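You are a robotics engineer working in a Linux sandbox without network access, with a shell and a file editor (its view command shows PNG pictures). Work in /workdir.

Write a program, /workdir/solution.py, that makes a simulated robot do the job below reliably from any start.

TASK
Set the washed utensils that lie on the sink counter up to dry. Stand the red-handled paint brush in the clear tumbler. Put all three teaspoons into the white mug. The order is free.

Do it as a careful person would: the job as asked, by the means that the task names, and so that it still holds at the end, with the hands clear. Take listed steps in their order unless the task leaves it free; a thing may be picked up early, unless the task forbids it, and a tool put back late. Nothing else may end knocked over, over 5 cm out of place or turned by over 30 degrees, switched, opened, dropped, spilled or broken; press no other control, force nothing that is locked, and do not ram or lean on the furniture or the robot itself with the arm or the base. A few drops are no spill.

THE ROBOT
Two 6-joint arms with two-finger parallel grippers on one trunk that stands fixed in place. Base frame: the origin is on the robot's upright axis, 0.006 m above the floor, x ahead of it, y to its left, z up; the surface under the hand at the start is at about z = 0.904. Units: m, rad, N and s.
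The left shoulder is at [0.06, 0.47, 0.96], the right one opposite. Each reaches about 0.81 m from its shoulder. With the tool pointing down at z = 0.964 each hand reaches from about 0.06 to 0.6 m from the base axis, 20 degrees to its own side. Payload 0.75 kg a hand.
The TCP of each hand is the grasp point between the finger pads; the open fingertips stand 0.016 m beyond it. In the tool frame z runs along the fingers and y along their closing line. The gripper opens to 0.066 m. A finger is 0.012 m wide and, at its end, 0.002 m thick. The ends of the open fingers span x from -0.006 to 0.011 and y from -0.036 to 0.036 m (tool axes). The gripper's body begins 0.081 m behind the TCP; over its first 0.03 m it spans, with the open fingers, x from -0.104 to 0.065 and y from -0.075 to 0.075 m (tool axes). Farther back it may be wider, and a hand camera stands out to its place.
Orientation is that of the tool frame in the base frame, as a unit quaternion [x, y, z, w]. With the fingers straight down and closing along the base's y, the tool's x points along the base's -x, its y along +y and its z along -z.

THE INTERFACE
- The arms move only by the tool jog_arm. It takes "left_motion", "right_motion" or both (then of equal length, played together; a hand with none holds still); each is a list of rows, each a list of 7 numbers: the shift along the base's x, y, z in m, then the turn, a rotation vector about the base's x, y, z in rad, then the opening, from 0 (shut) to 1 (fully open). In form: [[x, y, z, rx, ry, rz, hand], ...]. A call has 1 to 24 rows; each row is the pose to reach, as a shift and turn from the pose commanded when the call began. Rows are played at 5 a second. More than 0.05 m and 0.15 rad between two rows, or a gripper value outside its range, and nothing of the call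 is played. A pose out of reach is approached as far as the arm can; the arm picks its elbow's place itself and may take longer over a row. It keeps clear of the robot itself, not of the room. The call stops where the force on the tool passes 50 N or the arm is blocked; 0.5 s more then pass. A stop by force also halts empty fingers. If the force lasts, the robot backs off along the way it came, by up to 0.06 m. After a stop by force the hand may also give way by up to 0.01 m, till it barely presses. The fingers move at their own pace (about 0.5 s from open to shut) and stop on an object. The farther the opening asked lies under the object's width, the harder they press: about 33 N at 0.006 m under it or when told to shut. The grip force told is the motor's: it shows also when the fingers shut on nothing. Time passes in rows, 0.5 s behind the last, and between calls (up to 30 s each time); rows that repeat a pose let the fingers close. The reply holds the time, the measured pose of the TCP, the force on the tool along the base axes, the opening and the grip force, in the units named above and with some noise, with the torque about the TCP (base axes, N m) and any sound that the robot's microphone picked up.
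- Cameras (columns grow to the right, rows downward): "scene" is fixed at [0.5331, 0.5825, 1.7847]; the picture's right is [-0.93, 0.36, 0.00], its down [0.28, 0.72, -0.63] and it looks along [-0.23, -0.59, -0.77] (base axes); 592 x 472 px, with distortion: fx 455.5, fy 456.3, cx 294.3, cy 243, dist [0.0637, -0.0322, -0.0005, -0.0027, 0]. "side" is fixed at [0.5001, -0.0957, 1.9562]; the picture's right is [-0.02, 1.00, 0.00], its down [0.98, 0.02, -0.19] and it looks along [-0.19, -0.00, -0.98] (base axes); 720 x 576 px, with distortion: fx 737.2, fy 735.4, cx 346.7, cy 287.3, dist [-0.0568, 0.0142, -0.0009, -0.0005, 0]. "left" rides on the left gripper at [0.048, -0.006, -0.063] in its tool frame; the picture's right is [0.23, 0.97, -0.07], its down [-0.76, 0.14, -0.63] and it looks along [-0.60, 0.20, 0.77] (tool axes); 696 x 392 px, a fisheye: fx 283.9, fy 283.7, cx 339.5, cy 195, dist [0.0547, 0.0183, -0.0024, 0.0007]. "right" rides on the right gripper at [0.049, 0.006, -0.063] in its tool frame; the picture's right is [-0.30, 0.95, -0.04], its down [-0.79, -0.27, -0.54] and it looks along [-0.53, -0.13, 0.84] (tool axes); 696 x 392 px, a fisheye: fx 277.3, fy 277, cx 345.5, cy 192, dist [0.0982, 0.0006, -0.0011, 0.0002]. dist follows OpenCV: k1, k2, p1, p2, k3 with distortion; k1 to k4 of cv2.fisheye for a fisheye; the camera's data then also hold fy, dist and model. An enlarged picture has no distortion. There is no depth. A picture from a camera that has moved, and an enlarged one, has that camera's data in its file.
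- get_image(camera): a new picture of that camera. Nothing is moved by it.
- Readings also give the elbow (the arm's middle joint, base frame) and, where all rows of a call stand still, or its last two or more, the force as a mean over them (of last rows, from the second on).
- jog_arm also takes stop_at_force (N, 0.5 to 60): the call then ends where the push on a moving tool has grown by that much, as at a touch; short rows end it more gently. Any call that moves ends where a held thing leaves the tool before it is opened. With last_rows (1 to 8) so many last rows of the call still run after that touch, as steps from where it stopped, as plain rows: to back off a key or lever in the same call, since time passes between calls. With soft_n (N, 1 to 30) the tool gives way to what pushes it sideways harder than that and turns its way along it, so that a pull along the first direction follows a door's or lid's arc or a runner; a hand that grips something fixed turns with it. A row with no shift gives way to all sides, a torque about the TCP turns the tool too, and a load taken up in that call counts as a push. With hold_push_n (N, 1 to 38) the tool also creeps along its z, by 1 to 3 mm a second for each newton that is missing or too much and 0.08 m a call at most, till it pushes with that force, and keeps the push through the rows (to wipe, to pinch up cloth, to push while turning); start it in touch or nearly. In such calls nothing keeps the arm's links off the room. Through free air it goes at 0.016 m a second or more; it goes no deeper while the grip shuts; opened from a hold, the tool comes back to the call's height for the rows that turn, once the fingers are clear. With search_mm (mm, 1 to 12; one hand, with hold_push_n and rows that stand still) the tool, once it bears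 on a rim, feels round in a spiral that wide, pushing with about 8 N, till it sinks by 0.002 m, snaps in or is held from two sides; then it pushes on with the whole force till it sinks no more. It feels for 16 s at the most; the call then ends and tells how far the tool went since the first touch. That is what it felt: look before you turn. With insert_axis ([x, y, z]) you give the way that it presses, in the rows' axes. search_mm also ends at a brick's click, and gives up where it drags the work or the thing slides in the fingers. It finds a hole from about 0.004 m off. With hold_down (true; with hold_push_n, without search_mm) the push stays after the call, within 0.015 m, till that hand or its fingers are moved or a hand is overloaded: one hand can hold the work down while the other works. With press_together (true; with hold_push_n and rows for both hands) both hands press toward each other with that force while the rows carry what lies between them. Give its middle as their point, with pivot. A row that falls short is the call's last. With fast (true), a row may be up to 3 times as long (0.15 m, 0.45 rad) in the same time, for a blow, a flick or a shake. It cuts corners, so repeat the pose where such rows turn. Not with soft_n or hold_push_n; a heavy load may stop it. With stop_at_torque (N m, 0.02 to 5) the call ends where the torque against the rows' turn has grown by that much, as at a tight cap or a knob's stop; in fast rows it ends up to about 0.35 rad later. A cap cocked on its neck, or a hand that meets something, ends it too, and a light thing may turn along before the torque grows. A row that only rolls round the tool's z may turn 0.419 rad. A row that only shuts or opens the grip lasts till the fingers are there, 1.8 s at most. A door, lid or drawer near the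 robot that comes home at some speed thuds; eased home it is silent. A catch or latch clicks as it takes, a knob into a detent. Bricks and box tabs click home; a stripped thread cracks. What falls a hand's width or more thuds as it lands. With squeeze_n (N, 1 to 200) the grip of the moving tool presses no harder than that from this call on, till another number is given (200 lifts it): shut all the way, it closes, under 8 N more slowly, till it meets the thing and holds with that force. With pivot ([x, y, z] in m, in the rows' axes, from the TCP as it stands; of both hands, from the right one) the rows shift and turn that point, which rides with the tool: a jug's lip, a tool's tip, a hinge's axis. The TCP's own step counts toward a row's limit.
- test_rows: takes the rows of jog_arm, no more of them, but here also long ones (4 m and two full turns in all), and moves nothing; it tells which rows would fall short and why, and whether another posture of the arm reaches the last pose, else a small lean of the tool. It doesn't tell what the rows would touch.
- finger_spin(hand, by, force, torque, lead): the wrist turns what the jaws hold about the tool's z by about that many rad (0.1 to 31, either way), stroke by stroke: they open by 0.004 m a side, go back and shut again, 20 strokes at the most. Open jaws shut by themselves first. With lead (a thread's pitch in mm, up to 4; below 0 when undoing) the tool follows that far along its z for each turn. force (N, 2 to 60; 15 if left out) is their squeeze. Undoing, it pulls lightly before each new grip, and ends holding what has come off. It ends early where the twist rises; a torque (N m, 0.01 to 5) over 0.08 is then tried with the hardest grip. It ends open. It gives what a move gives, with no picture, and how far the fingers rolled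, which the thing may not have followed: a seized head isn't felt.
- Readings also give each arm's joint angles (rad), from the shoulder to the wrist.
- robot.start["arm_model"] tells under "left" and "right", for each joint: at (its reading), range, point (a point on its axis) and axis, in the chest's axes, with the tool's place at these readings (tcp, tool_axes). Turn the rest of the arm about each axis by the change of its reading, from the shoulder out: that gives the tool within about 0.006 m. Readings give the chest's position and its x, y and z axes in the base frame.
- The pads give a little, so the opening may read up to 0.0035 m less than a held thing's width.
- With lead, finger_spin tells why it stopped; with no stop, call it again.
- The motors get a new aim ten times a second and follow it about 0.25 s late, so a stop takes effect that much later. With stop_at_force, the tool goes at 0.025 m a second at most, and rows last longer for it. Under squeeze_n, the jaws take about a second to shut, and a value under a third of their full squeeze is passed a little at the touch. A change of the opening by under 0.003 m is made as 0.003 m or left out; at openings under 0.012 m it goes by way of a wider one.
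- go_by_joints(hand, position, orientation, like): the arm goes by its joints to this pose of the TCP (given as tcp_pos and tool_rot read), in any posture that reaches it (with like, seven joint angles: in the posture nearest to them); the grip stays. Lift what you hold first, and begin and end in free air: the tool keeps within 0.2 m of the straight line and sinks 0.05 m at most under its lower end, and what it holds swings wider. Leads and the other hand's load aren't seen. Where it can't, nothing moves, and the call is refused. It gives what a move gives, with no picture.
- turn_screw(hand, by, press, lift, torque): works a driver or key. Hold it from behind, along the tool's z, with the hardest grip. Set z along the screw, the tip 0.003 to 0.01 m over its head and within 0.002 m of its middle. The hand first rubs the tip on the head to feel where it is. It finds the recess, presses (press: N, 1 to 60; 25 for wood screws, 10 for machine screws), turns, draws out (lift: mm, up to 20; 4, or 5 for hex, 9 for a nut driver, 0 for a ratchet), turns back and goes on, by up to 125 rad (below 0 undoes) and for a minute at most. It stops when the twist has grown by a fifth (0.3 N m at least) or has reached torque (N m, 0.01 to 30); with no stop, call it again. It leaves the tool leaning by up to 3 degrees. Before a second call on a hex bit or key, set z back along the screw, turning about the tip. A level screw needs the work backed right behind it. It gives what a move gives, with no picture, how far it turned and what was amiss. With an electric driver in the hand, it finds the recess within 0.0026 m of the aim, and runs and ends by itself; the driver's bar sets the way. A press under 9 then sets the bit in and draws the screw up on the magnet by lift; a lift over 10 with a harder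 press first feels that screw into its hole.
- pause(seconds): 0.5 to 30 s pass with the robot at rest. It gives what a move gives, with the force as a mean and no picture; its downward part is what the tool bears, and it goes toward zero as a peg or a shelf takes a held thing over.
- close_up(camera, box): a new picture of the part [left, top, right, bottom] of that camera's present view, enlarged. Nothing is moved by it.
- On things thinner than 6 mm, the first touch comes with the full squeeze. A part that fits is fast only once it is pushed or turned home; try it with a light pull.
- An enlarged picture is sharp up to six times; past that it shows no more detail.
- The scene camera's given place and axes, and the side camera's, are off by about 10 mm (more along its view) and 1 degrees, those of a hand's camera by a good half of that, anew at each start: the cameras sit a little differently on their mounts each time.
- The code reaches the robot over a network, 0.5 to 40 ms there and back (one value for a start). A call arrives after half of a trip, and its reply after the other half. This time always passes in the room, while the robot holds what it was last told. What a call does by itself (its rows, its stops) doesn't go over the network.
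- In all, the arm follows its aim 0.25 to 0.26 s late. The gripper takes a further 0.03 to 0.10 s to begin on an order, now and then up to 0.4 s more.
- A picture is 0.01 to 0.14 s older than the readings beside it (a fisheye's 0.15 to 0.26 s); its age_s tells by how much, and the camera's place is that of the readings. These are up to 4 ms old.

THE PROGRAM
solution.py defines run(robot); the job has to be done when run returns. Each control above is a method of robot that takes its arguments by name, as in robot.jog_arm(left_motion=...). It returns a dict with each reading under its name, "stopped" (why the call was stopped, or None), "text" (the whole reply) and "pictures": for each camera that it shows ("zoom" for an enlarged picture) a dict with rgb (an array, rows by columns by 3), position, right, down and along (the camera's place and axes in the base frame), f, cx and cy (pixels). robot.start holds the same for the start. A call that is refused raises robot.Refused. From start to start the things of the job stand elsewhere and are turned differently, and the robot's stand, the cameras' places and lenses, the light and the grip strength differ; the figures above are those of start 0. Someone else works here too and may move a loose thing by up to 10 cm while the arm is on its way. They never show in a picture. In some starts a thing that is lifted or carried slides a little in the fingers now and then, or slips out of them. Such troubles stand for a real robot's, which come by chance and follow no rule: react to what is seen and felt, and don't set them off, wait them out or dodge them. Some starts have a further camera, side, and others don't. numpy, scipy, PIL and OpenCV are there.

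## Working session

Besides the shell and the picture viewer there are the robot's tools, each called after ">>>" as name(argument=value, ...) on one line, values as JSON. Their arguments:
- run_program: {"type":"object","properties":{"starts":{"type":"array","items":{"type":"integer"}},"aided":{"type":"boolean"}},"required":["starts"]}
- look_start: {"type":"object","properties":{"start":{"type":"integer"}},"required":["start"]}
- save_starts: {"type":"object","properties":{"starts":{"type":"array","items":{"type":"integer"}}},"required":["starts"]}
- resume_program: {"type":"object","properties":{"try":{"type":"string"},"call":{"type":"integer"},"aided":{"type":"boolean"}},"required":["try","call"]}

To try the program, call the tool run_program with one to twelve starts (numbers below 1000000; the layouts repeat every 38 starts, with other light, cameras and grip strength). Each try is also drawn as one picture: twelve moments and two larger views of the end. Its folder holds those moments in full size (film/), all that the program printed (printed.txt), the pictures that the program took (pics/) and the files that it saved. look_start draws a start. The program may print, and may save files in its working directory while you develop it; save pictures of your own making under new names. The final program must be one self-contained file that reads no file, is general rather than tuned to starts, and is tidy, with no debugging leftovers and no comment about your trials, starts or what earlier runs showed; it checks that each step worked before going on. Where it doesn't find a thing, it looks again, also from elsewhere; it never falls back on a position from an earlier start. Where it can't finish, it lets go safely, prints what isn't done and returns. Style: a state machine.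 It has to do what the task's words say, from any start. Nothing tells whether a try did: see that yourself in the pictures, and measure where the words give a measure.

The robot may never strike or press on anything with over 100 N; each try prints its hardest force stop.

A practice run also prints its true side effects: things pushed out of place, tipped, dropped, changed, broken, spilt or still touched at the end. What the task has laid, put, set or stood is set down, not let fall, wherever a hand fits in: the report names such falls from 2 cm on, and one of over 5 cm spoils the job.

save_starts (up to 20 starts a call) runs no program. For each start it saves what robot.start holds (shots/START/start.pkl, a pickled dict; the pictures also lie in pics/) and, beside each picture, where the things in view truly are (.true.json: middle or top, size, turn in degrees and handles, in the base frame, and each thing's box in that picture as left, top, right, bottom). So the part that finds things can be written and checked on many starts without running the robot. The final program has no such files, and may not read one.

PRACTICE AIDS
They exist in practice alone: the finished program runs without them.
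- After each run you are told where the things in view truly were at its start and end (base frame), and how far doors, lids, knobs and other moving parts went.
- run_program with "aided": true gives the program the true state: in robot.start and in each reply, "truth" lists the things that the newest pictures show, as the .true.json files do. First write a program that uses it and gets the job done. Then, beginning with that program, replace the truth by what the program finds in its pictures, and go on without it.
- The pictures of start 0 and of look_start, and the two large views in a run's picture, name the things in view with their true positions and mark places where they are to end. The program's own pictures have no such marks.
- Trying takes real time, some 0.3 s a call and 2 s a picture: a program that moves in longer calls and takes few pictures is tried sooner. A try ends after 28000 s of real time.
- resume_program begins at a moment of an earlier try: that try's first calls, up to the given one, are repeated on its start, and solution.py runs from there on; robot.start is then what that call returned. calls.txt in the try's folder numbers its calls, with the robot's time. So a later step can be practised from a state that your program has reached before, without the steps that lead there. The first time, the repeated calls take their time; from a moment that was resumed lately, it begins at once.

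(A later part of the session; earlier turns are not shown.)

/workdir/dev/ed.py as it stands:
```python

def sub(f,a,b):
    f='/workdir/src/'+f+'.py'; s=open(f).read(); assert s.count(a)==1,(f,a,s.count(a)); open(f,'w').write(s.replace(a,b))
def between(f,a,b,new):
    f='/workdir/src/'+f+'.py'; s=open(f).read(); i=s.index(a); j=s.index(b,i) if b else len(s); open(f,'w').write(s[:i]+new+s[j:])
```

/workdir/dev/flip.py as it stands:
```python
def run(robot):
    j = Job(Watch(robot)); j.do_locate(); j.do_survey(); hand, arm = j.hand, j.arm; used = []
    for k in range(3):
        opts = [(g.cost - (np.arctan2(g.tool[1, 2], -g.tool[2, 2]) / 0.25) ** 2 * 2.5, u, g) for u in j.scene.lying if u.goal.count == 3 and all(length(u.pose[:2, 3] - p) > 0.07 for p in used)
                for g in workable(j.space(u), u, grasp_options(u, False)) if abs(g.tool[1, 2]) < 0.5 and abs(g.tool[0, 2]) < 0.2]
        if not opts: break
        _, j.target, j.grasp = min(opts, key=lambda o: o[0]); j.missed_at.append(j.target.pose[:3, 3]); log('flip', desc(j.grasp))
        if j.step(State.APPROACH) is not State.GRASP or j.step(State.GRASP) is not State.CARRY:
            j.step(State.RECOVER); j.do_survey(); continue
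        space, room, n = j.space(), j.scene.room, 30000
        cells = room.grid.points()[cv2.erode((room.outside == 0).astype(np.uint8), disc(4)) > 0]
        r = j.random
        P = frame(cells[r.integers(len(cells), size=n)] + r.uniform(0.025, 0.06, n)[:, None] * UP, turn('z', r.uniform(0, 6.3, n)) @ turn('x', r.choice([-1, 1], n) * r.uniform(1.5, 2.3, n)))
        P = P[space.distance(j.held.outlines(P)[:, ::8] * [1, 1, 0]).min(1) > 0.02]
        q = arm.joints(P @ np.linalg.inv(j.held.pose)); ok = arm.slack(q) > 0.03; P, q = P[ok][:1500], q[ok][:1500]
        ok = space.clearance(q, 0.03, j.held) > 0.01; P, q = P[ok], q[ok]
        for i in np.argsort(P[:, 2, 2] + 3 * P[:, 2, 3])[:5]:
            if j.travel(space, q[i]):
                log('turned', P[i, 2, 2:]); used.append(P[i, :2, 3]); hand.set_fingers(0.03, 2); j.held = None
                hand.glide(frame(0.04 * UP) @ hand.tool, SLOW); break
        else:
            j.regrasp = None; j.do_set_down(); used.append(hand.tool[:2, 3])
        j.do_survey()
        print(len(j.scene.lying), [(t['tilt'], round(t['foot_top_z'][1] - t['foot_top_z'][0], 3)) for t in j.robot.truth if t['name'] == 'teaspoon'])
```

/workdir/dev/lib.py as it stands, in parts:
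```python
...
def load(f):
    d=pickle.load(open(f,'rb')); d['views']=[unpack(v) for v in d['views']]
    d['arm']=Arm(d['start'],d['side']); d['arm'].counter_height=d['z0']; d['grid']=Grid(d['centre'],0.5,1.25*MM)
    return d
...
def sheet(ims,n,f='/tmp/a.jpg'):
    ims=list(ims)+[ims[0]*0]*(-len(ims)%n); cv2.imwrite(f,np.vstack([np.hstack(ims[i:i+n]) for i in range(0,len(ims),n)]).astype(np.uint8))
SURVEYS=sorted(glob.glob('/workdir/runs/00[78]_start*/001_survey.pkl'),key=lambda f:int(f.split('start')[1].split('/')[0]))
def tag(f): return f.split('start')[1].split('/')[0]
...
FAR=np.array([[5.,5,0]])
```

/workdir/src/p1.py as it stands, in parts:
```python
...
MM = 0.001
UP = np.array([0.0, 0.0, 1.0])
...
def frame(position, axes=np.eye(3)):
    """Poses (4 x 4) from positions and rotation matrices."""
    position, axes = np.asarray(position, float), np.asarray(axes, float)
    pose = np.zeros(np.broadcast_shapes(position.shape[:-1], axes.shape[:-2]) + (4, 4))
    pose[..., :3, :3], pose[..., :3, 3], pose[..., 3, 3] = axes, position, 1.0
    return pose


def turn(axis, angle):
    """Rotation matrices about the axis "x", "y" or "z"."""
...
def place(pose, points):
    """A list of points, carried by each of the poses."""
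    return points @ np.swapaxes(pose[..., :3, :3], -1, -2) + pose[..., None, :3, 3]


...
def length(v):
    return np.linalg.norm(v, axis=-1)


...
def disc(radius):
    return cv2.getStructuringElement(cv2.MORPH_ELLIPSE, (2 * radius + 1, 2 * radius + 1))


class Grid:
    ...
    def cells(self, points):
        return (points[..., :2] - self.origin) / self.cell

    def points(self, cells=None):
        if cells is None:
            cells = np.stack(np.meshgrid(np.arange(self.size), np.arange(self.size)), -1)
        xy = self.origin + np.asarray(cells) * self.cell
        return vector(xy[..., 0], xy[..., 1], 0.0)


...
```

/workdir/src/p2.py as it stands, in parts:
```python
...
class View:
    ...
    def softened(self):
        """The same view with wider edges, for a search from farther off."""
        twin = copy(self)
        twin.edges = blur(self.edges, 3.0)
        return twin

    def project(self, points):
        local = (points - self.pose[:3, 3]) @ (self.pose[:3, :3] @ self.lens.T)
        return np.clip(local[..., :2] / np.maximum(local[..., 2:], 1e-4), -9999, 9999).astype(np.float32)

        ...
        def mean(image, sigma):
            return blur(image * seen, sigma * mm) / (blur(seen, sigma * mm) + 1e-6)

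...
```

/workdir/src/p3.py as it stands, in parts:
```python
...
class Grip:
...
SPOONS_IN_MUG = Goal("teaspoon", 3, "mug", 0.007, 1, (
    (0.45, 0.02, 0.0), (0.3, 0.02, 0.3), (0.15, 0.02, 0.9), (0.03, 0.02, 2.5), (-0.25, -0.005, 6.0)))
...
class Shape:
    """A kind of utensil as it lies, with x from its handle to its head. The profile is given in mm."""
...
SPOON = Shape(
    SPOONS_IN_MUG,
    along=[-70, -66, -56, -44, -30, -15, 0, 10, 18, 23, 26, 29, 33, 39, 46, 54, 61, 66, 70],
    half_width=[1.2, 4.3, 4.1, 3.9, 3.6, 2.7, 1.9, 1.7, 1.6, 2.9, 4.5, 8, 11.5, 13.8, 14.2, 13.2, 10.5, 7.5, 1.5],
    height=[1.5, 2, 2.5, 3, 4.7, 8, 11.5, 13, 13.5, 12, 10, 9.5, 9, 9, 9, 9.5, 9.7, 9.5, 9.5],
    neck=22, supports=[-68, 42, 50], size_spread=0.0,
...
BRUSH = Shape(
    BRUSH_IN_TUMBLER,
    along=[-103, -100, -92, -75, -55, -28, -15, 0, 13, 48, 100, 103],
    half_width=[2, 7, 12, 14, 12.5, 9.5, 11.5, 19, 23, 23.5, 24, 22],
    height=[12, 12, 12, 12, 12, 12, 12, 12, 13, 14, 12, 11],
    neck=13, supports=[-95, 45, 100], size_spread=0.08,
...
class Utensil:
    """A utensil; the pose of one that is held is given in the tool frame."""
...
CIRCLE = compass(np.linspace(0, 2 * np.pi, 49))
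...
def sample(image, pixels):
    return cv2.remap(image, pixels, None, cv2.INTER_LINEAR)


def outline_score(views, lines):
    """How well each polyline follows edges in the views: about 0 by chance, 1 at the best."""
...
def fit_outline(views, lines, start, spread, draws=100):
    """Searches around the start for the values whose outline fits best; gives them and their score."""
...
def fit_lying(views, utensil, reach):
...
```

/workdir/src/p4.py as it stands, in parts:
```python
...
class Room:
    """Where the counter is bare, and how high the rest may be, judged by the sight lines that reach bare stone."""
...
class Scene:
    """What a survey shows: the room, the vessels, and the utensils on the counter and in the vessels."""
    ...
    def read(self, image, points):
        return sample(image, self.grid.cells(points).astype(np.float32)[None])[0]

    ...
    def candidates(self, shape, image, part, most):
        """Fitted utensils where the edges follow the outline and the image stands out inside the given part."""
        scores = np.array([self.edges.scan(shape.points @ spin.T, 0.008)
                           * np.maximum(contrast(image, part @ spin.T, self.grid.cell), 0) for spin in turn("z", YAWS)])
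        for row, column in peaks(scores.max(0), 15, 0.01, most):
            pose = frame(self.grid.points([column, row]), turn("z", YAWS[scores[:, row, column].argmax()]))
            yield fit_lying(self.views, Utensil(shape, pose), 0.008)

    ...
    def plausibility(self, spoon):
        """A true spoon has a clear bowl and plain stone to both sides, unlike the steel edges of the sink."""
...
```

>>> run_program(starts=[0,27,28,29,31,32,33,34,36,37], aided=true)

```text
start 0: the program ran to its end; ended at 387 s after 239 calls; force stops 0; side effects: none; picture: runs/018_start0/film.png
truly, at the start (base frame, m): teaspoon middle [0.373, -0.113, 0.911], turned -108.0 degrees; transfer-wrapped mug middle [0.421, 0.075, 0.951], turned 128.0 degrees; teaspoon middle [0.432, -0.105, 0.911], turned -95.0 degrees; teaspoon middle [0.31, -0.02, 0.911], turned 93.0 degrees; paint brush middle [0.518, -0.153, 0.912], turned 51.0 degrees; tumbler middle [0.443, -0.298, 0.947], turned 165.0 degrees; paper towel roll middle [0.388, -0.546, 1.344], turned -180.0 degrees; tall steel canister lid middle [0.644, -0.364, 1.18], turned 163.0 degrees; tap spout middle [0.678, 0.653, 1.176], turned to 0.0 degrees (shut 0.0, open 60.0); tall steel canister middle [0.644, -0.364, 1.047], turned 163.0 degrees; chalkboard sign middle [0.666, -0.154, 1.067], turned -105.0 degrees
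truly, at the end (base frame, m): teaspoon middle [0.439, 0.063, 0.967], turned -170.0 degrees; transfer-wrapped mug middle [0.423, 0.075, 0.951], turned 128.0 degrees; teaspoon middle [0.446, 0.056, 0.967], turned -154.0 degrees; teaspoon middle [0.446, 0.069, 0.969], turned -129.0 degrees; paint brush middle [0.473, -0.28, 1.002], turned 32.0 degrees; tumbler middle [0.444, -0.297, 0.947], turned 165.0 degrees; paper towel roll middle [0.388, -0.546, 1.344], turned -180.0 degrees; tall steel canister lid middle [0.644, -0.364, 1.18], turned 163.0 degrees; tall steel canister middle [0.644, -0.364, 1.047], turned 163.0 degrees; chalkboard sign middle [0.666, -0.154, 1.067], turned -105.0 degrees; tap spout middle [0.678, 0.653, 1.176], turned to 0.0 degrees (shut 0.0, open 60.0)
truly, parts that move: tap spout turns from 0 (shut) to 60 (open) degrees: 0 at the start, 0 to 0 on the way, 0 at the end; spoon drawer slides from 0 (shut) to 351 (open) mm: 0 at the start, 0 to 0 on the way, 0 at the end; microwave door turns from 0 (shut) to 100 (open) degrees: 0 at the start, 0 to 0 on the way, 0 at the end
Done.
loc sur IN IN IN MOVE IN cho fin
real time 749 cpu 92

start 27: the program ran to its end; ended at 394 s after 242 calls; force stops 0; side effects: none; picture: runs/018_start27/film.png
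truly, at the start (base frame, m): teaspoon middle [0.341, -0.136, 0.907], turned -116.0 degrees; transfer-wrapped mug middle [0.43, -0.358, 0.947], turned 31.0 degrees; teaspoon middle [0.5, -0.213, 0.907], turned -93.0 degrees; teaspoon middle [0.584, -0.149, 0.907], turned -89.0 degrees; paint brush middle [0.425, -0.184, 0.908], turned 58.0 degrees; tumbler middle [0.512, -0.017, 0.943], turned 61.0 degrees; tall steel canister lid middle [0.592, -0.455, 1.171], turned -132.0 degrees; tall steel canister middle [0.592, -0.455, 1.041], turned -132.0 degrees; paper towel roll middle [0.419, -0.644, 1.328], turned 177.0 degrees; microwave door middle [0.345, -0.759, 1.051], turned to 0.0 degrees (shut 0.0, open 100.0)
truly, at the end (base frame, m): teaspoon middle [0.422, -0.387, 0.965], turned 110.0 degrees; transfer-wrapped mug middle [0.433, -0.365, 0.947], turned 31.0 degrees; teaspoon middle [0.423, -0.381, 0.964], turned 110.0 degrees; teaspoon middle [0.416, -0.381, 0.964], turned 103.0 degrees; paint brush middle [0.527, 0.015, 0.997], turned 65.0 degrees; tumbler middle [0.514, -0.015, 0.943], turned 61.0 degrees; tall steel canister lid middle [0.592, -0.455, 1.171], turned -132.0 degrees; tall steel canister middle [0.592, -0.455, 1.041], turned -132.0 degrees; paper towel roll middle [0.419, -0.644, 1.328], turned 177.0 degrees; microwave door middle [0.345, -0.759, 1.051], turned to 0.0 degrees (shut 0.0, open 100.0)
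truly, parts that move: microwave door turns from 0 (shut) to 100 (open) degrees: 0 at the start, 0 to 0 on the way, 0 at the end; spoon drawer slides from 0 (shut) to 351 (open) mm: 0 at the start, 0 to 0 on the way, 0 at the end; microwave turntable turns from 0 (shut) to 90 (open) degrees: 0 at the start, 0 to 0 on the way, 0 at the end
Done.
loc sur cho app gra car aim car aim ins rel sur IN MOVE IN IN cho fin
real time 697 cpu 103

start 28: the program ran to its end; ended at 502 s after 321 calls; force stops 0; side effects: none; picture: runs/018_start28/film.png
truly, at the start (base frame, m): teaspoon middle [0.468, -0.175, 0.924], turned -95.0 degrees; transfer-wrapped mug middle [0.492, 0.011, 0.964], turned -62.0 degrees; teaspoon middle [0.517, -0.167, 0.924], turned -85.0 degrees; teaspoon middle [0.603, -0.162, 0.924], turned -93.0 degrees; paint brush middle [0.346, -0.231, 0.925], turned -83.0 degrees; tumbler middle [0.497, -0.351, 0.961], turned -13.0 degrees; tall steel canister lid middle [0.632, -0.403, 1.203], turned 157.0 degrees; tall steel canister middle [0.632, -0.403, 1.065], turned 157.0 degrees; tap spout middle [0.682, 0.605, 1.189], turned to 0.0 degrees (shut 0.0, open 60.0); paper towel roll middle [0.494, -0.614, 1.339], turned -175.0 degrees
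truly, at the end (base frame, m): teaspoon middle [0.496, 0.034, 0.98], turned -106.0 degrees; transfer-wrapped mug middle [0.492, 0.011, 0.964], turned -62.0 degrees; teaspoon middle [0.492, 0.031, 0.979], turned 168.0 degrees; teaspoon middle [0.488, 0.03, 0.98], turned -124.0 degrees; paint brush middle [0.523, -0.326, 1.018], turned 46.0 degrees; tumbler middle [0.499, -0.352, 0.961], turned -14.0 degrees; tall steel canister lid middle [0.632, -0.403, 1.203], turned 157.0 degrees; tall steel canister middle [0.632, -0.403, 1.065], turned 157.0 degrees; tap spout middle [0.682, 0.605, 1.189], turned to 0.0 degrees (shut 0.0, open 60.0); paper towel roll middle [0.494, -0.614, 1.339], turned -175.0 degrees
truly, parts that move: tap spout turns from 0 (shut) to 60 (open) degrees: 0 at the start, 0 to 0 on the way, 0 at the end; spoon drawer slides from 0 (shut) to 351 (open) mm: 0 at the start, 0 to 0 on the way, 0 at the end; microwave door turns from 0 (shut) to 100 (open) degrees: 0 at the start, 0 to 0 on the way, 0 at the end; microwave turntable turns from 0 (shut) to 90 (open) degrees: 0 at the start, 0 to 0 on the way, 0 at the end
Done.
loc sur MOVE IN cho app gra car aim car aim ins rel sur MOVE IN cho app sur MOVE cho app gra car aim car aim ins rel sur cho fin
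real time 931 cpu 122

start 29: the program ran to its end; ended at 384 s after 239 calls; force stops 0; side effects: none; picture: runs/018_start29/film.png
truly, at the start (base frame, m): teaspoon middle [0.411, -0.106, 0.927], turned -77.0 degrees; transfer-wrapped mug middle [0.447, 0.088, 0.967], turned 114.0 degrees; teaspoon middle [0.489, -0.14, 0.927], turned -103.0 degrees; teaspoon middle [0.54, -0.131, 0.927], turned -80.0 degrees; paint brush middle [0.315, -0.072, 0.928], turned -110.0 degrees; tumbler middle [0.496, -0.272, 0.965], turned 88.0 degrees; tall steel canister lid middle [0.648, -0.377, 1.207], turned 137.0 degrees; paper towel roll middle [0.405, -0.572, 1.356], turned 178.0 degrees; tall steel canister middle [0.648, -0.377, 1.069], turned 137.0 degrees; chalkboard sign middle [0.707, -0.148, 1.092], turned -131.0 degrees
truly, at the end (base frame, m): teaspoon middle [0.452, 0.067, 0.984], turned -133.0 degrees; transfer-wrapped mug middle [0.439, 0.073, 0.967], turned 116.0 degrees; teaspoon middle [0.445, 0.062, 0.981], turned -64.0 degrees; teaspoon middle [0.455, 0.051, 0.982], turned -171.0 degrees; paint brush middle [0.527, -0.258, 1.023], turned 22.0 degrees; tumbler middle [0.495, -0.272, 0.965], turned 88.0 degrees; tall steel canister lid middle [0.648, -0.377, 1.207], turned 137.0 degrees; tall steel canister middle [0.648, -0.377, 1.069], turned 137.0 degrees; paper towel roll middle [0.405, -0.572, 1.356], turned 178.0 degrees; chalkboard sign middle [0.707, -0.148, 1.092], turned -131.0 degrees
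truly, parts that move: spoon drawer slides from 0 (shut) to 351 (open) mm: 0 at the start, 0 to 0 on the way, 0 at the end; microwave door turns from 0 (shut) to 100 (open) degrees: 0 at the start, 0 to 0 on the way, 0 at the end; microwave turntable turns from 0 (shut) to 90 (open) degrees: 0 at the start, 0 to 0 on the way, 0 at the end
Done.
loc sur IN MOVE IN IN IN cho fin
real time 768 cpu 94

start 31: the program ran to its end; ended at 372 s after 235 calls; force stops 0; side effects: none; picture: runs/018_start31/film.png
truly, at the start (base frame, m): teaspoon middle [0.406, -0.137, 0.925], turned 86.0 degrees; transfer-wrapped mug middle [0.425, -0.322, 0.965], turned -58.0 degrees; teaspoon middle [0.49, -0.152, 0.925], turned -83.0 degrees; teaspoon middle [0.363, -0.132, 0.925], turned -93.0 degrees; paint brush middle [0.557, -0.185, 0.926], turned 97.0 degrees; tumbler middle [0.503, 0.001, 0.961], turned 80.0 degrees; tall steel canister lid middle [0.604, -0.426, 1.194], turned -124.0 degrees; tall steel canister middle [0.604, -0.426, 1.061], turned -124.0 degrees; paper towel roll middle [0.398, -0.6, 1.338], turned 176.0 degrees; chalkboard sign middle [0.701, -0.234, 1.076], turned -124.0 degrees
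truly, at the end (base frame, m): teaspoon middle [0.416, -0.299, 0.98], turned 114.0 degrees; transfer-wrapped mug middle [0.418, -0.31, 0.965], turned -59.0 degrees; teaspoon middle [0.406, -0.307, 0.982], turned 143.0 degrees; teaspoon middle [0.422, -0.294, 0.981], turned -129.0 degrees; paint brush middle [0.52, 0.025, 1.016], turned 48.0 degrees; tumbler middle [0.5, -0.002, 0.961], turned 81.0 degrees; tall steel canister lid middle [0.604, -0.426, 1.194], turned -124.0 degrees; tall steel canister middle [0.604, -0.426, 1.061], turned -124.0 degrees; paper towel roll middle [0.398, -0.6, 1.338], turned 176.0 degrees
truly, parts that move: spoon drawer slides from 0 (shut) to 351 (open) mm: 0 at the start, 0 to 0 on the way, 0 at the end; microwave door turns from 0 (shut) to 100 (open) degrees: 0 at the start, 0 to 0 on the way, 0 at the end
Done.
loc sur IN IN IN MOVE IN cho fin
real time 732 cpu 103

start 32: the program ran to its end; ended at 402 s after 249 calls; force stops 0; side effects: none; picture: runs/018_start32/film.png
truly, at the start (base frame, m): teaspoon middle [0.475, -0.168, 0.919], turned -122.0 degrees; transfer-wrapped mug middle [0.494, 0.042, 0.959], turned 61.0 degrees; teaspoon middle [0.531, -0.202, 0.919], turned -96.0 degrees; teaspoon middle [0.605, -0.168, 0.919], turned 94.0 degrees; paint brush middle [0.343, -0.145, 0.92], turned -85.0 degrees; tumbler middle [0.508, -0.323, 0.956], turned 41.0 degrees; paper towel roll middle [0.403, -0.595, 1.351], turned 174.0 degrees; tall steel canister lid middle [0.682, -0.439, 1.178], turned 151.0 degrees; tall steel canister middle [0.682, -0.439, 1.05], turned 151.0 degrees; microwave door middle [0.324, -0.705, 1.063], turned to 0.0 degrees (shut 0.0, open 100.0); chalkboard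 sign middle [0.725, -0.216, 1.069], turned -106.0 degrees
truly, at the end (base frame, m): teaspoon middle [0.497, 0.032, 0.975], turned -103.0 degrees; transfer-wrapped mug middle [0.494, 0.041, 0.959], turned 61.0 degrees; teaspoon middle [0.493, 0.028, 0.974], turned 165.0 degrees; teaspoon middle [0.485, 0.033, 0.974], turned -112.0 degrees; paint brush middle [0.54, -0.31, 1.013], turned 26.0 degrees; tumbler middle [0.508, -0.323, 0.956], turned 41.0 degrees; paper towel roll middle [0.403, -0.595, 1.351], turned 174.0 degrees; tall steel canister lid middle [0.682, -0.439, 1.178], turned 151.0 degrees; microwave door middle [0.324, -0.705, 1.063], turned to 0.0 degrees (shut 0.0, open 100.0); tall steel canister middle [0.682, -0.439, 1.05], turned 151.0 degrees
truly, parts that move: microwave door turns from 0 (shut) to 100 (open) degrees: 0 at the start, 0 to 0 on the way, 0 at the end; spoon drawer slides from 0 (shut) to 351 (open) mm: 26.2 at the start, 26.2 to 26.2 on the way, 26.2 at the end; microwave turntable turns from 0 (shut) to 90 (open) degrees: 0 at the start, 0 to 0 on the way, 0 at the end
Done.
loc sur MOVE IN IN IN cho app gra car aim car aim ins rel sur cho fin
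real time 788 cpu 100

start 33: the program ran to its end; ended at 471 s after 288 calls; force stops 0; side effects: none; picture: runs/018_start33/film.png
truly, at the start (base frame, m): teaspoon middle [0.404, -0.133, 0.915], turned -76.0 degrees; transfer-wrapped mug middle [0.44, -0.024, 0.954], turned 175.0 degrees; teaspoon middle [0.457, -0.159, 0.915], turned -73.0 degrees; teaspoon middle [0.508, -0.138, 0.915], turned 92.0 degrees; paint brush middle [0.331, -0.141, 0.916], turned 84.0 degrees; tumbler middle [0.466, -0.3, 0.952], turned -96.0 degrees; tall steel canister lid middle [0.649, -0.387, 1.181], turned 159.0 degrees; paper towel roll middle [0.431, -0.594, 1.342], turned -177.0 degrees; tall steel canister middle [0.649, -0.387, 1.049], turned 159.0 degrees; tap spout middle [0.669, 0.616, 1.18], turned to 0.0 degrees (shut 0.0, open 60.0); chalkboard sign middle [0.682, -0.17, 1.073], turned -137.0 degrees
truly, at the end (base frame, m): teaspoon middle [0.457, -0.012, 0.972], turned -97.0 degrees; transfer-wrapped mug middle [0.44, -0.025, 0.954], turned 175.0 degrees; teaspoon middle [0.446, -0.02, 0.971], turned -78.0 degrees; teaspoon middle [0.454, -0.02, 0.969], turned -75.0 degrees; paint brush middle [0.497, -0.286, 1.008], turned 27.0 degrees; tumbler middle [0.465, -0.3, 0.952], turned -96.0 degrees; tall steel canister lid middle [0.649, -0.387, 1.181], turned 159.0 degrees; paper towel roll middle [0.431, -0.594, 1.342], turned -177.0 degrees; tap spout middle [0.669, 0.616, 1.18], turned to 0.0 degrees (shut 0.0, open 60.0); tall steel canister middle [0.649, -0.387, 1.049], turned 159.0 degrees; chalkboard sign middle [0.682, -0.17, 1.073], turned -137.0 degrees
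truly, parts that move: tap spout turns from 0 (shut) to 60 (open) degrees: 0 at the start, 0 to 0 on the way, 0 at the end; spoon drawer slides from 0 (shut) to 351 (open) mm: 0 at the start, 0 to 0 on the way, 0 at the end; microwave door turns from 0 (shut) to 100 (open) degrees: 0 at the start, 0 to 0 on the way, 0 at the end
Done.
loc sur MOVE cho app gra car rec sur IN cho app gra car aim car aim ins rel sur IN cho app gra car aim car aim ins rel sur cho fin
real time 936 cpu 134

start 34: the program ran to its end; ended at 635 s after 377 calls; force stops 0; side effects: none; picture: runs/018_start34/film.png
truly, at the start (base frame, m): teaspoon middle [0.434, -0.191, 0.914], turned 98.0 degrees; transfer-wrapped mug middle [0.489, 0.048, 0.954], turned -148.0 degrees; teaspoon middle [0.502, -0.144, 0.914], turned -93.0 degrees; teaspoon middle [0.579, -0.183, 0.914], turned -68.0 degrees; paint brush middle [0.346, -0.176, 0.915], turned 102.0 degrees; tumbler middle [0.456, -0.318, 0.952], turned 145.0 degrees; tall steel canister lid middle [0.605, -0.427, 1.182], turned -179.0 degrees; tall steel canister middle [0.605, -0.427, 1.05], turned -179.0 degrees; tap spout middle [0.721, 0.605, 1.179], turned to 0.0 degrees (shut 0.0, open 60.0); paper towel roll middle [0.436, -0.594, 1.348], turned -179.0 degrees; jar of cloves middle [0.597, -0.024, 0.955], turned 167.0 degrees
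truly, at the end (base frame, m): teaspoon middle [0.499, 0.052, 0.969], turned -95.0 degrees; transfer-wrapped mug middle [0.481, 0.036, 0.954], turned -144.0 degrees; teaspoon middle [0.505, 0.053, 0.969], turned 169.0 degrees; teaspoon middle [0.49, 0.057, 0.97], turned -105.0 degrees; paint brush middle [0.488, -0.303, 1.009], turned 24.0 degrees; tumbler middle [0.456, -0.318, 0.952], turned 145.0 degrees; tall steel canister lid middle [0.605, -0.427, 1.182], turned -179.0 degrees; tall steel canister middle [0.605, -0.427, 1.05], turned -179.0 degrees; tap spout middle [0.721, 0.605, 1.179], turned to 0.0 degrees (shut 0.0, open 60.0); paper towel roll middle [0.436, -0.594, 1.348], turned -179.0 degrees; jar of cloves middle [0.597, -0.024, 0.955], turned 167.0 degrees
truly, parts that move: tap spout turns from 0 (shut) to 60 (open) degrees: 0 at the start, 0 to 0 on the way, 0 at the end; spoon drawer slides from 0 (shut) to 351 (open) mm: 0 at the start, 0 to 0 on the way, 0 at the end; microwave door turns from 0 (shut) to 100 (open) degrees: 0 at the start, 0 to 0 on the way, 0 at the end; microwave turntable turns from 0 (shut) to 90 (open) degrees: 0 at the start, 0 to 0 on the way, 0 at the end
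Done.
loc sur cho app gra rec sur MOVE cho app gra rec sur cho app gra car rec sur car aim car aim ins rel sur cho app gra car aim car aim car set set IN IN IN cho fin
real time 1139 cpu 185

start 36: the program ran to its end; ended at 369 s after 213 calls; force stops 0; side effects: none; picture: runs/018_start36/film.png
truly, at the start (base frame, m): teaspoon middle [0.368, -0.253, 0.92], turned 81.0 degrees; transfer-wrapped mug middle [0.413, -0.461, 0.96], turned -99.0 degrees; teaspoon middle [0.527, -0.237, 0.92], turned -79.0 degrees; teaspoon middle [0.591, -0.23, 0.92], turned 89.0 degrees; paint brush middle [0.47, -0.242, 0.921], turned 98.0 degrees; tumbler middle [0.504, -0.08, 0.958], turned -18.0 degrees; silk rose sprig middle [0.32, 0.896, 1.05], turned -91.0 degrees; silk rose sprig middle [0.382, 0.885, 1.086], turned -1.0 degrees; tall steel canister lid middle [0.686, -0.498, 1.184], turned -175.0 degrees
truly, at the end (base frame, m): teaspoon middle [0.425, -0.447, 0.975], turned -164.0 degrees; transfer-wrapped mug middle [0.413, -0.461, 0.96], turned -99.0 degrees; teaspoon middle [0.417, -0.449, 0.977], turned 95.0 degrees; teaspoon middle [0.413, -0.453, 0.976], turned 86.0 degrees; paint brush middle [0.536, -0.066, 1.015], turned 23.0 degrees; tumbler middle [0.504, -0.08, 0.958], turned -18.0 degrees; silk rose sprig middle [0.32, 0.896, 1.05], turned -91.0 degrees; silk rose sprig middle [0.382, 0.885, 1.086], turned -1.0 degrees; tall steel canister lid middle [0.686, -0.498, 1.184], turned -175.0 degrees
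truly, parts that move: spoon drawer slides from 0 (shut) to 351 (open) mm: 0 at the start, 0 to 0 on the way, 0 at the end; microwave door turns from 0 (shut) to 100 (open) degrees: 0 at the start, 0 to 0 on the way, 0 at the end; microwave turntable turns from 0 (shut) to 90 (open) degrees: 0 at the start, 0 to 0 on the way, 0 at the end; microwave time dial turns from 0 (shut) to 330 (open) degrees: 0 at the start, 0 to 0 on the way, 0 at the end; microwave stop button slides from 0 (shut) to 2 (open) mm: -0 at the start, -0 to -0 on the way, -0 at the end
Done.
loc sur IN IN IN IN cho fin
real time 703 cpu 99

start 37: the program ran to its end; ended at 435 s after 283 calls; force stops 0; side effects: none; picture: runs/018_start37/film.png
truly, at the start (base frame, m): teaspoon middle [0.339, -0.171, 0.91], turned -70.0 degrees; transfer-wrapped mug middle [0.394, 0.084, 0.95], turned 134.0 degrees; teaspoon middle [0.513, -0.102, 0.91], turned -81.0 degrees; teaspoon middle [0.575, -0.144, 0.91], turned 57.0 degrees; paint brush middle [0.408, -0.097, 0.911], turned -64.0 degrees; tumbler middle [0.46, -0.283, 0.946], turned 160.0 degrees; tall steel canister lid middle [0.684, -0.308, 1.18], turned 169.0 degrees; tap spout middle [0.691, 0.651, 1.175], turned to 0.0 degrees (shut 0.0, open 60.0); tall steel canister middle [0.684, -0.308, 1.046], turned 169.0 degrees; paper towel roll middle [0.473, -0.563, 1.343], turned -176.0 degrees
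truly, at the end (base frame, m): teaspoon middle [0.411, 0.088, 0.967], turned -156.0 degrees; transfer-wrapped mug middle [0.394, 0.086, 0.95], turned 134.0 degrees; teaspoon middle [0.405, 0.083, 0.966], turned -105.0 degrees; teaspoon middle [0.41, 0.078, 0.965], turned -107.0 degrees; paint brush middle [0.473, -0.31, 1.001], turned -70.0 degrees; tumbler middle [0.461, -0.278, 0.946], turned 159.0 degrees; tall steel canister lid middle [0.684, -0.308, 1.18], turned 169.0 degrees; tap spout middle [0.691, 0.651, 1.175], turned to 0.0 degrees (shut 0.0, open 60.0); tall steel canister middle [0.684, -0.308, 1.046], turned 169.0 degrees
truly, parts that move: tap spout turns from 0 (shut) to 60 (open) degrees: 0 at the start, 0 to 0 on the way, 0 at the end; spoon drawer slides from 0 (shut) to 351 (open) mm: 0 at the start, 0 to 0 on the way, 0 at the end; microwave door turns from 0 (shut) to 100 (open) degrees: 0 at the start, 0 to 0 on the way, 0 at the end
Done.
loc sur IN MOVE IN MOVE IN cho app gra car aim car aim ins rel sur cho fin
real time 845 cpu 93
```

```bash
cd /workdir && cat > dev/t23.py <<'E'
from lib import *
ims=[]
for f in ['017_start25/010_survey.pkl','017_start24/010_survey.pkl','017_start13/010_survey.pkl']:
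    d=load('/workdir/runs/'+f)
    for t in d['truth']:
        if t['name']=='teaspoon':
            c=np.array(t['centre'])-d['z0']*UP
            print(f,c,t['yaw'],t['tilt'],np.array(t['foot_top_z'])-d['z0'],t['size'])
            if t['tilt']>4:
                vs=sorted([v for v in d['views'] if v.camera in('left','right') and sample(v.clear,v.project(c+0.06*CIRCLE)[None]).mean()>0.9],key=lambda v:length(v.pose[:3,3]-c))[:3]
                for v in vs:
                    p=v.project(c+0.085*CIRCLE); m=(p.min(0)+p.max(0))/2; r=np.ptp(p,axis=0).max()/2
                    M=np.array([[130/r,0,130-m[0]*130/r],[0,130/r,130-m[1]*130/r]],np.float32)
                    im=cv2.warpAffine(v.rgb[...,::-1].copy(),M,(260,260)); cv2.putText(im,f"{f[9:11]} t{t['tilt']:.0f}",(3,15),0,0.5,(0,255,255),1); ims.append(im)
sheet(ims,6)
E
cd dev && OMP_NUM_THREADS=1 python3 t23.py
```

```text
017_start25/010_survey.pkl [ 0.43  -0.376  0.008] 104.0 176 [-0.003  0.02 ] [0.14, 0.029, 0.014]
017_start25/010_survey.pkl [0.397 0.029 0.008] -103.0 176 [-0.003  0.02 ] [0.14, 0.029, 0.014]
017_start25/010_survey.pkl [ 0.542 -0.156  0.007] 71.0 5 [-0.001  0.016] [0.14, 0.029, 0.014]
017_start24/010_survey.pkl [ 0.638 -0.155  0.006] 95.0 0 [-0.001  0.013] [0.14, 0.029, 0.014]
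017_start24/010_survey.pkl [ 0.423 -0.312  0.006] 84.0 18 [-0.005  0.018] [0.14, 0.029, 0.014]
017_start24/010_survey.pkl [ 0.454 -0.343  0.006] -105.0 18 [-0.005  0.018] [0.14, 0.029, 0.014]
017_start13/010_survey.pkl [ 0.412 -0.156  0.003] 132.0 176 [-0.008  0.014] [0.14, 0.029, 0.014]
017_start13/010_survey.pkl [ 0.57  -0.173  0.002] 87.0 13 [-0.008  0.013] [0.14, 0.029, 0.014]
017_start13/010_survey.pkl [ 0.559 -0.297  0.002] 65.0 13 [-0.008  0.013] [0.14, 0.029, 0.014]
```

View /tmp/a.jpg

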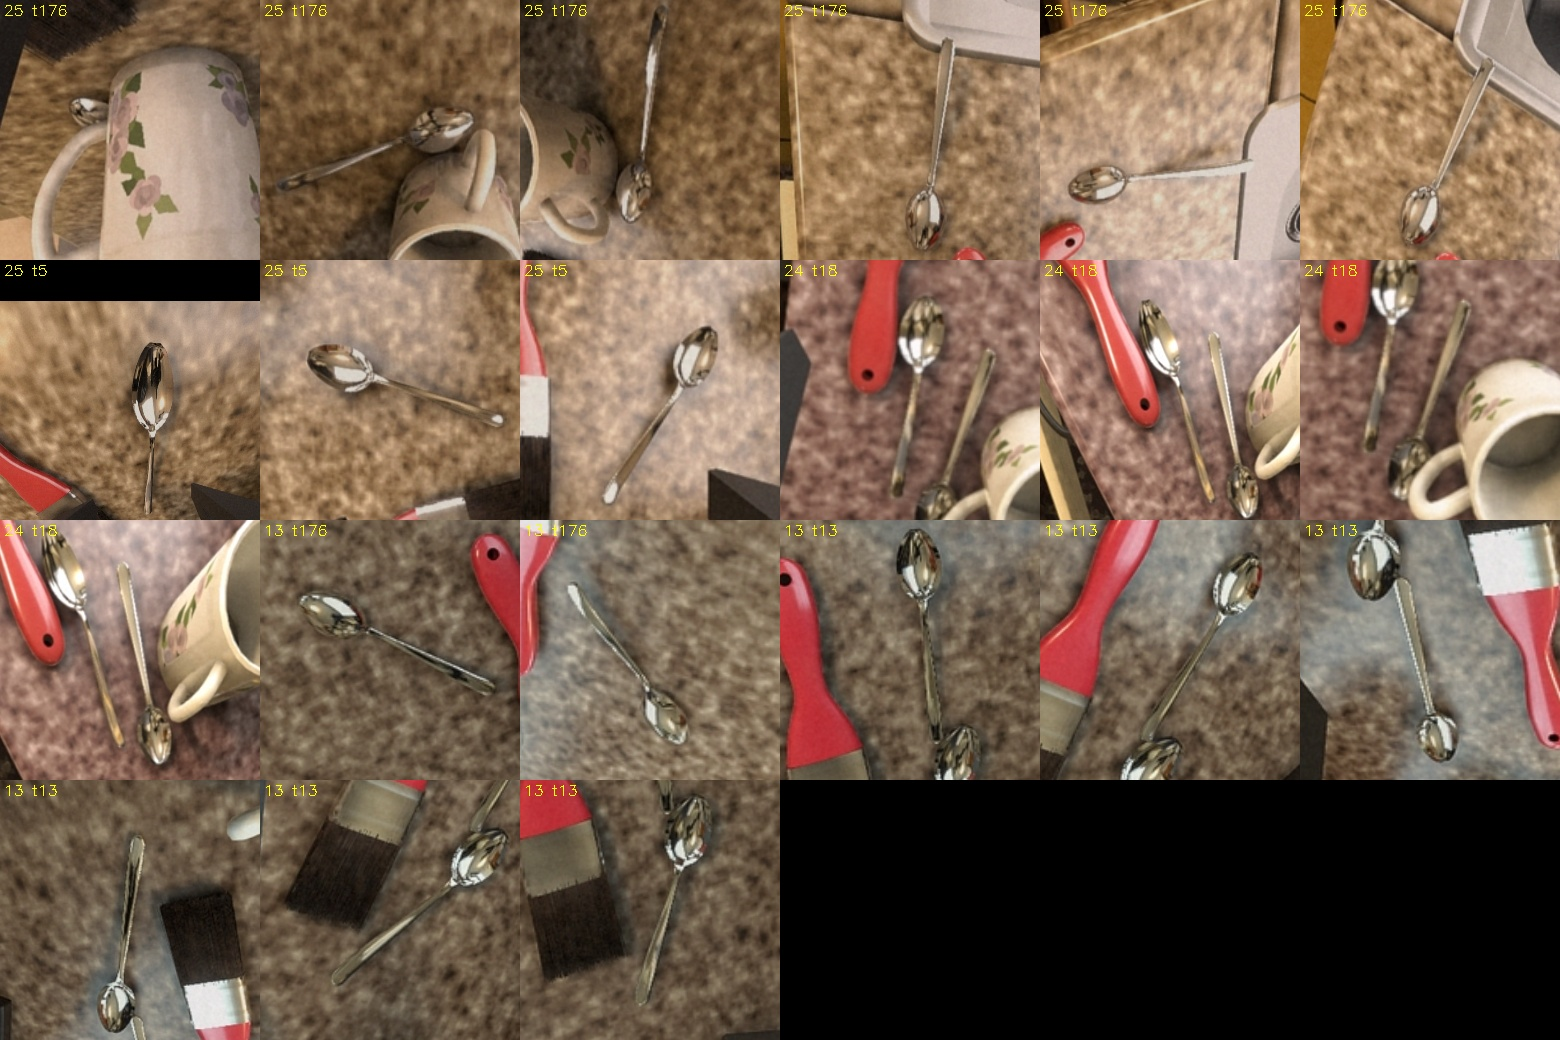

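```bash
cd /workdir && cat > dev/t24.py <<'E'
from lib import *
for f in ['017_start25/010_survey.pkl','017_start24/010_survey.pkl','017_start13/010_survey.pkl']:
    d=load('/workdir/runs/'+f); V=d['views']
    for t in d['truth']:
        if t['name']=='teaspoon':
            c=np.array(t['centre'])*[1,1,0]
            res=[]
            for yaw in (t['yaw'],t['yaw']+180):
                P=frame(c,turn('z',np.radians(yaw)))
                u,s0=fit_lying(V,Utensil(SPOON,P),0.008)
                down=t['tilt']>90
                def lines(T): return place(u.pose@frame(T[...,:3],turn('z',T[...,5])@turn('y',T[...,4])@turn('x',T[...,3])),SPOON.points-[0,0,0.008])
                b,s=fit_outline([v.softened() for v in V],lines,[0,0,0.007,np.pi*down,0.05*down,0],[.005,.005,.004,.3,.1,.08],200)
                b,s=fit_outline(V,lines,b,[.002,.002,.002,.15,.03,.03],200)
                res.append((s,s0,yaw,b*[1e3,1e3,1e3,57.3,57.3,57.3]))
            s,s0,yaw,b=max(res,key=lambda r:r[0]); print(f[9:11],t['tilt'],f'{s0:.2f} -> {s:.2f}',b.round(1))
E
cd dev && OMP_NUM_THREADS=1 python3 t24.py; cat t15.py; cat t16.py
```

```text
25 176 0.32 -> 0.41 [  1.1  -0.4   7.8 176.    4.5  -5.7]
25 176 0.39 -> 0.50 [ -1.    0.6   8.5 194.3   4.4  -1. ]
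25 5 0.53 -> 0.54 [-0.1  0.2  9.1  1.3 -0.7  0.2]
24 0 0.59 -> 0.62 [-0.2  0.7  9.2 -3.8 -0.3  0.1]
24 18 0.62 -> 0.65 [-0.4 -0.   9.3 13.2 -0.7  1.1]
24 18 0.59 -> 0.62 [-0.8 -0.1  9.2 16.6 -1.   1.2]
13 176 0.44 -> 0.57 [ -1.3   0.8   6.3 163.5   4.6   5.5]
13 13 0.50 -> 0.55 [  0.5  -0.1   8.6 -17.   -0.3  -1.7]
13 13 0.55 -> 0.59 [ -0.2  -0.8   7.5 -18.2  -2.3  -1.6]
from lib import *
import os
fs=sorted(glob.glob('/workdir/runs/013*/*survey.pkl')+glob.glob('/workdir/runs/009*/*survey.pkl')+SURVEYS)[int(sys.argv[1])::2]; out=[]
for f in fs:
    d=load(f); V=d['views']; S=Scene.__new__(Scene); S.views=V; S.room=R=Room(V,d['grid'],d['arm'].shoulder,FAR); S.grid=R.fine; S.edges=EdgeMap(V,S.grid)
    S.stone=np.clip(np.sort(R.agreement,0)[-3:].mean(0),0,1); S.lying=S.find_brush()
    filled=cv2.morphologyEx(S.stone,cv2.MORPH_CLOSE,disc(7)); gaps=(filled-S.stone)*np.clip(4*filled-2,0,1)
    for b in S.lying: cv2.fillPoly(gaps,[np.round(S.grid.cells(b.points)).astype(np.int32)],0.0)
    beside=SPOON.points+np.sign(SPOON.points)*[0,0.012,0]; C=[]
    seen=[v.covers(S.grid)[...,None] for v in V]; col=blur(sum(np.log(v.flat(v.rgb,S.grid)+20.0).astype(np.float32)*s for v,s in zip(V,seen))/(sum(seen)+1e-3),1.5)
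    col=col-np.median(col[R.bare],0); pale=np.ascontiguousarray(col.mean(2))
    for u,sc in S.candidates(SPOON,gaps,SPOON.points,12):
        bowl=outline_score(V,place(u.pose,SPOON.head)[None])[0]; sides=min(S.read(S.stone,place(u.pose,h)).mean() for h in np.array_split(beside,2))
        inb=S.read(S.stone,place(u.pose,vector(np.linspace(.035,.06,8),0,0))).mean(); inh=S.read(S.stone,place(u.pose,vector(np.linspace(-.065,-.02,12),0,0))).mean()
        q=[outline_score(V,u.points[None,a:b])[0] for a,b in((0,24),(24,41),(40,57),(56,81))]
        C.append((sc+bowl+sides/2,sc,bowl,sides,inb,inh,max(outline_score(V,place(u.pose,h)[None])[0] for h in np.array_split(beside,2)),max(np.abs(S.read(pale,place(u.pose,h))).mean() for h in np.array_split(beside,2)),u))
    keep=[]
    for c in sorted(C,key=lambda c:-c[0]):
        if min([np.median(cKDTree(o.points).query(c[-1].points)[0]) for o in S.lying+keep],default=1)>0.012: keep.append(c[-1]); out.append((f[14:].replace('_survey.pkl',''),*c[:-1],*c[-1].pose[:2,3]))
pickle.dump(out,open(f'/tmp/c{sys.argv[1]}.pkl','wb'))
import pickle,numpy as np
np.set_printoptions(precision=2,suppress=True,linewidth=200)
C=sorted(pickle.load(open('/tmp/c0.pkl','rb'))+pickle.load(open('/tmp/c1.pkl','rb')),key=lambda c:-c[1]); A=np.array([c[1:] for c in C])
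true=(A[:,0]>1.15)&((A[:,-1]<0.1)|(A[:,-1]>0.5)); T=A[true]; print(len(T),T.min(0),np.percentile(T,95,0),T.max(0),sep='\n')
for c,t in zip(C,true):
    if not t and c[1]>1.0 and c[3]>0.22 and c[4]>0.45 and c[2]>0.35: print(c[0],np.array(c[1:]))
```

```bash
cd /workdir/dev && python3 - <<'E'
from ed import *
between('p3','SPOON = Shape(','BRUSH = Shape(','''SPOON = Shape(
    SPOONS_IN_MUG,
    along=[-70, -66, -56, -44, -30, -15, 0, 10, 18, 23, 26, 29, 33, 39, 46, 54, 61, 66, 70],
    half_width=[1.2, 4.3, 4.1, 3.9, 3.6, 2.7, 1.9, 1.7, 1.6, 2.9, 4.5, 8, 11.5, 13.8, 14.2, 13.2, 10.5, 7.5, 1.5],
    height=[1.5, 2, 2.5, 3, 4.7, 8, 11.5, 13, 13.5, 12, 10, 9.5, 9, 9, 9, 9.5, 9.7, 9.5, 9.5],
    neck=22, supports=[-68, 42, 50], size_spread=0.0,
    grips=[Grip(-0.03, 0.005, 0.5), Grip(-0.022, 0.0065, 0.0), Grip(-0.012, 0.0087, 0.0), Grip(-0.005, 0.0103, 3.0)])

SPOON_FACE_DOWN = Shape(
    SPOONS_IN_MUG, *SPOON.profile[:2] / MM, height=15.5 - [0.078, 0, 1] @ SPOON.profile / MM,
    neck=22, supports=[18, 68], size_spread=0.0,
    grips=[Grip(-0.03, 0.0135, 0.5), Grip(-0.022, 0.011, 0.0), Grip(-0.012, 0.008, 0.0), Grip(-0.005, 0.006, 3.0)])

''')
E
cat > t25.py <<'E'
from lib import *
for f in sorted(glob.glob('/workdir/runs/017_start*/0*_survey.pkl')):
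    if '001_' in f: continue
    d=load(f); V=d['views']; R=Room(V,d['grid'],d['arm'].shoulder,FAR); S=Scene(V,R,[],3)
    filled=cv2.morphologyEx(S.stone,cv2.MORPH_CLOSE,disc(7)); gaps=(filled-S.stone)*np.clip(4*filled-2,0,1)
    for b in S.lying:
        if b.shape is BRUSH: cv2.fillPoly(gaps,[np.round(S.grid.cells(b.points)).astype(np.int32)],0.0)
    C=list(S.candidates(SPOON,gaps,SPOON.points,12))
    for t in d['truth']:
        if t['name']=='teaspoon' and t['tilt']>2:
            c=np.array(t['centre'])*[1,1,0]; near=[(i,u,s) for i,(u,s) in enumerate(C) if length(u.pose[:3,3]-c)<0.02]
            print(f[23:29],t['tilt'],'found' if any(length(u.pose[:3,3]-c)<0.02 for u in S.lying) else 'MISS',[(i,round(float(s),2)) for i,u,s in near],end=' ')
            u,s=max((fit_lying(V,Utensil(sh,frame(c,turn('z',np.radians(t['yaw']+k)))),0.01) for k in(0,180) for sh in (SPOON,SPOON_FACE_DOWN)),key=lambda r:r[1])
            beside=u.shape.points[1:]+np.sign(u.shape.points[1:])*[0,0.012,0]; sides=place(u.pose,beside).reshape(2,-1,3)
            print('down' if u.shape is not SPOON else 'up',f'score {s:.2f} plaus {S.plausibility(u):.2f} stone',np.array([S.read(S.stone,x).mean() for x in sides]).round(2),'shade',np.array([S.read(S.odd_shade,x).mean() for x in sides]).round(2),'edge',outline_score(V,sides).round(2),'bowl',outline_score(V,place(u.pose,u.shape.head)[None]).round(2))
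E
OMP_NUM_THREADS=1 python3 t25.py
```

```text
13/004 18 found [(0, 0.54)] up score 0.54 plaus 0.69 stone [0.86 0.7 ] shade [0.14 0.07] edge [0.1  0.19] bowl [0.34]
13/007 176 found [(2, 0.45)] down score 0.60 plaus 0.92 stone [0.88 0.86] shade [0.17 0.24] edge [-0.05  0.03] bowl [0.52]
13/007 18 found [(1, 0.5)] up score 0.50 plaus 0.60 stone [0.85 0.69] shade [0.1  0.06] edge [0.14 0.26] bowl [0.3]
13/010 176 found [(1, 0.44)] down score 0.54 plaus 0.86 stone [0.9  0.88] shade [0.09 0.13] edge [-0.08  0.02] bowl [0.42]
13/010 13 found [(0, 0.5)] up score 0.50 plaus 0.67 stone [0.87 0.72] shade [0.18 0.09] edge [0.03 0.  ] bowl [0.31]
13/010 13 found [(2, 0.55)] up score 0.55 plaus 0.75 stone [0.79 0.77] shade [0.15 0.13] edge [0.05 0.11] bowl [0.37]
24/004 5 MISS [] up score 0.58 plaus 0.56 stone [0.6  0.91] shade [0.13 0.1 ] edge [0.1 0.1] bowl [0.29]
24/007 18 found [(3, 0.54)] up score 0.54 plaus 0.79 stone [0.73 0.86] shade [0.16 0.14] edge [ 0.05 -0.  ] bowl [0.43]
24/007 18 found [(8, 0.56)] up score 0.56 plaus 0.60 stone [0.64 0.87] shade [0.2  0.14] edge [0.1 0.1] bowl [0.28]
24/010 18 MISS [] up score 0.62 plaus 0.64 stone [0.52 0.78] shade [0.09 0.15] edge [0.02 0.02] bowl [0.48]
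24/010 18 MISS [] up score 0.59 plaus 0.50 stone [0.54 0.79] shade [0.17 0.12] edge [0.14 0.08] bowl [0.31]
25/004 176 MISS [] down score 0.44 plaus 0.36 stone [0.76 0.42] shade [0.07 0.09] edge [-0.05  0.11] bowl [0.35]
25/007 176 MISS [] down score 0.43 plaus 0.38 stone [0.77 0.46] shade [0.12 0.1 ] edge [0.06 0.1 ] bowl [0.31]
25/007 176 found [(1, 0.35)] down score 0.54 plaus 0.91 stone [0.83 0.84] shade [0.25 0.21] edge [-0.1  -0.06] bowl [0.53]
25/010 176 MISS [] down score 0.41 plaus 0.39 stone [0.86 0.44] shade [0.08 0.13] edge [0.01 0.13] bowl [0.35]
25/010 176 found [(1, 0.39)] down score 0.49 plaus 0.93 stone [0.86 0.86] shade [0.22 0.2 ] edge [-0.09 -0.07] bowl [0.51]
25/010 5 found [(0, 0.53)] up score 0.53 plaus 0.81 stone [0.87 0.82] shade [0.19 0.15] edge [ 0.14 -0.02] bowl [0.4]
```

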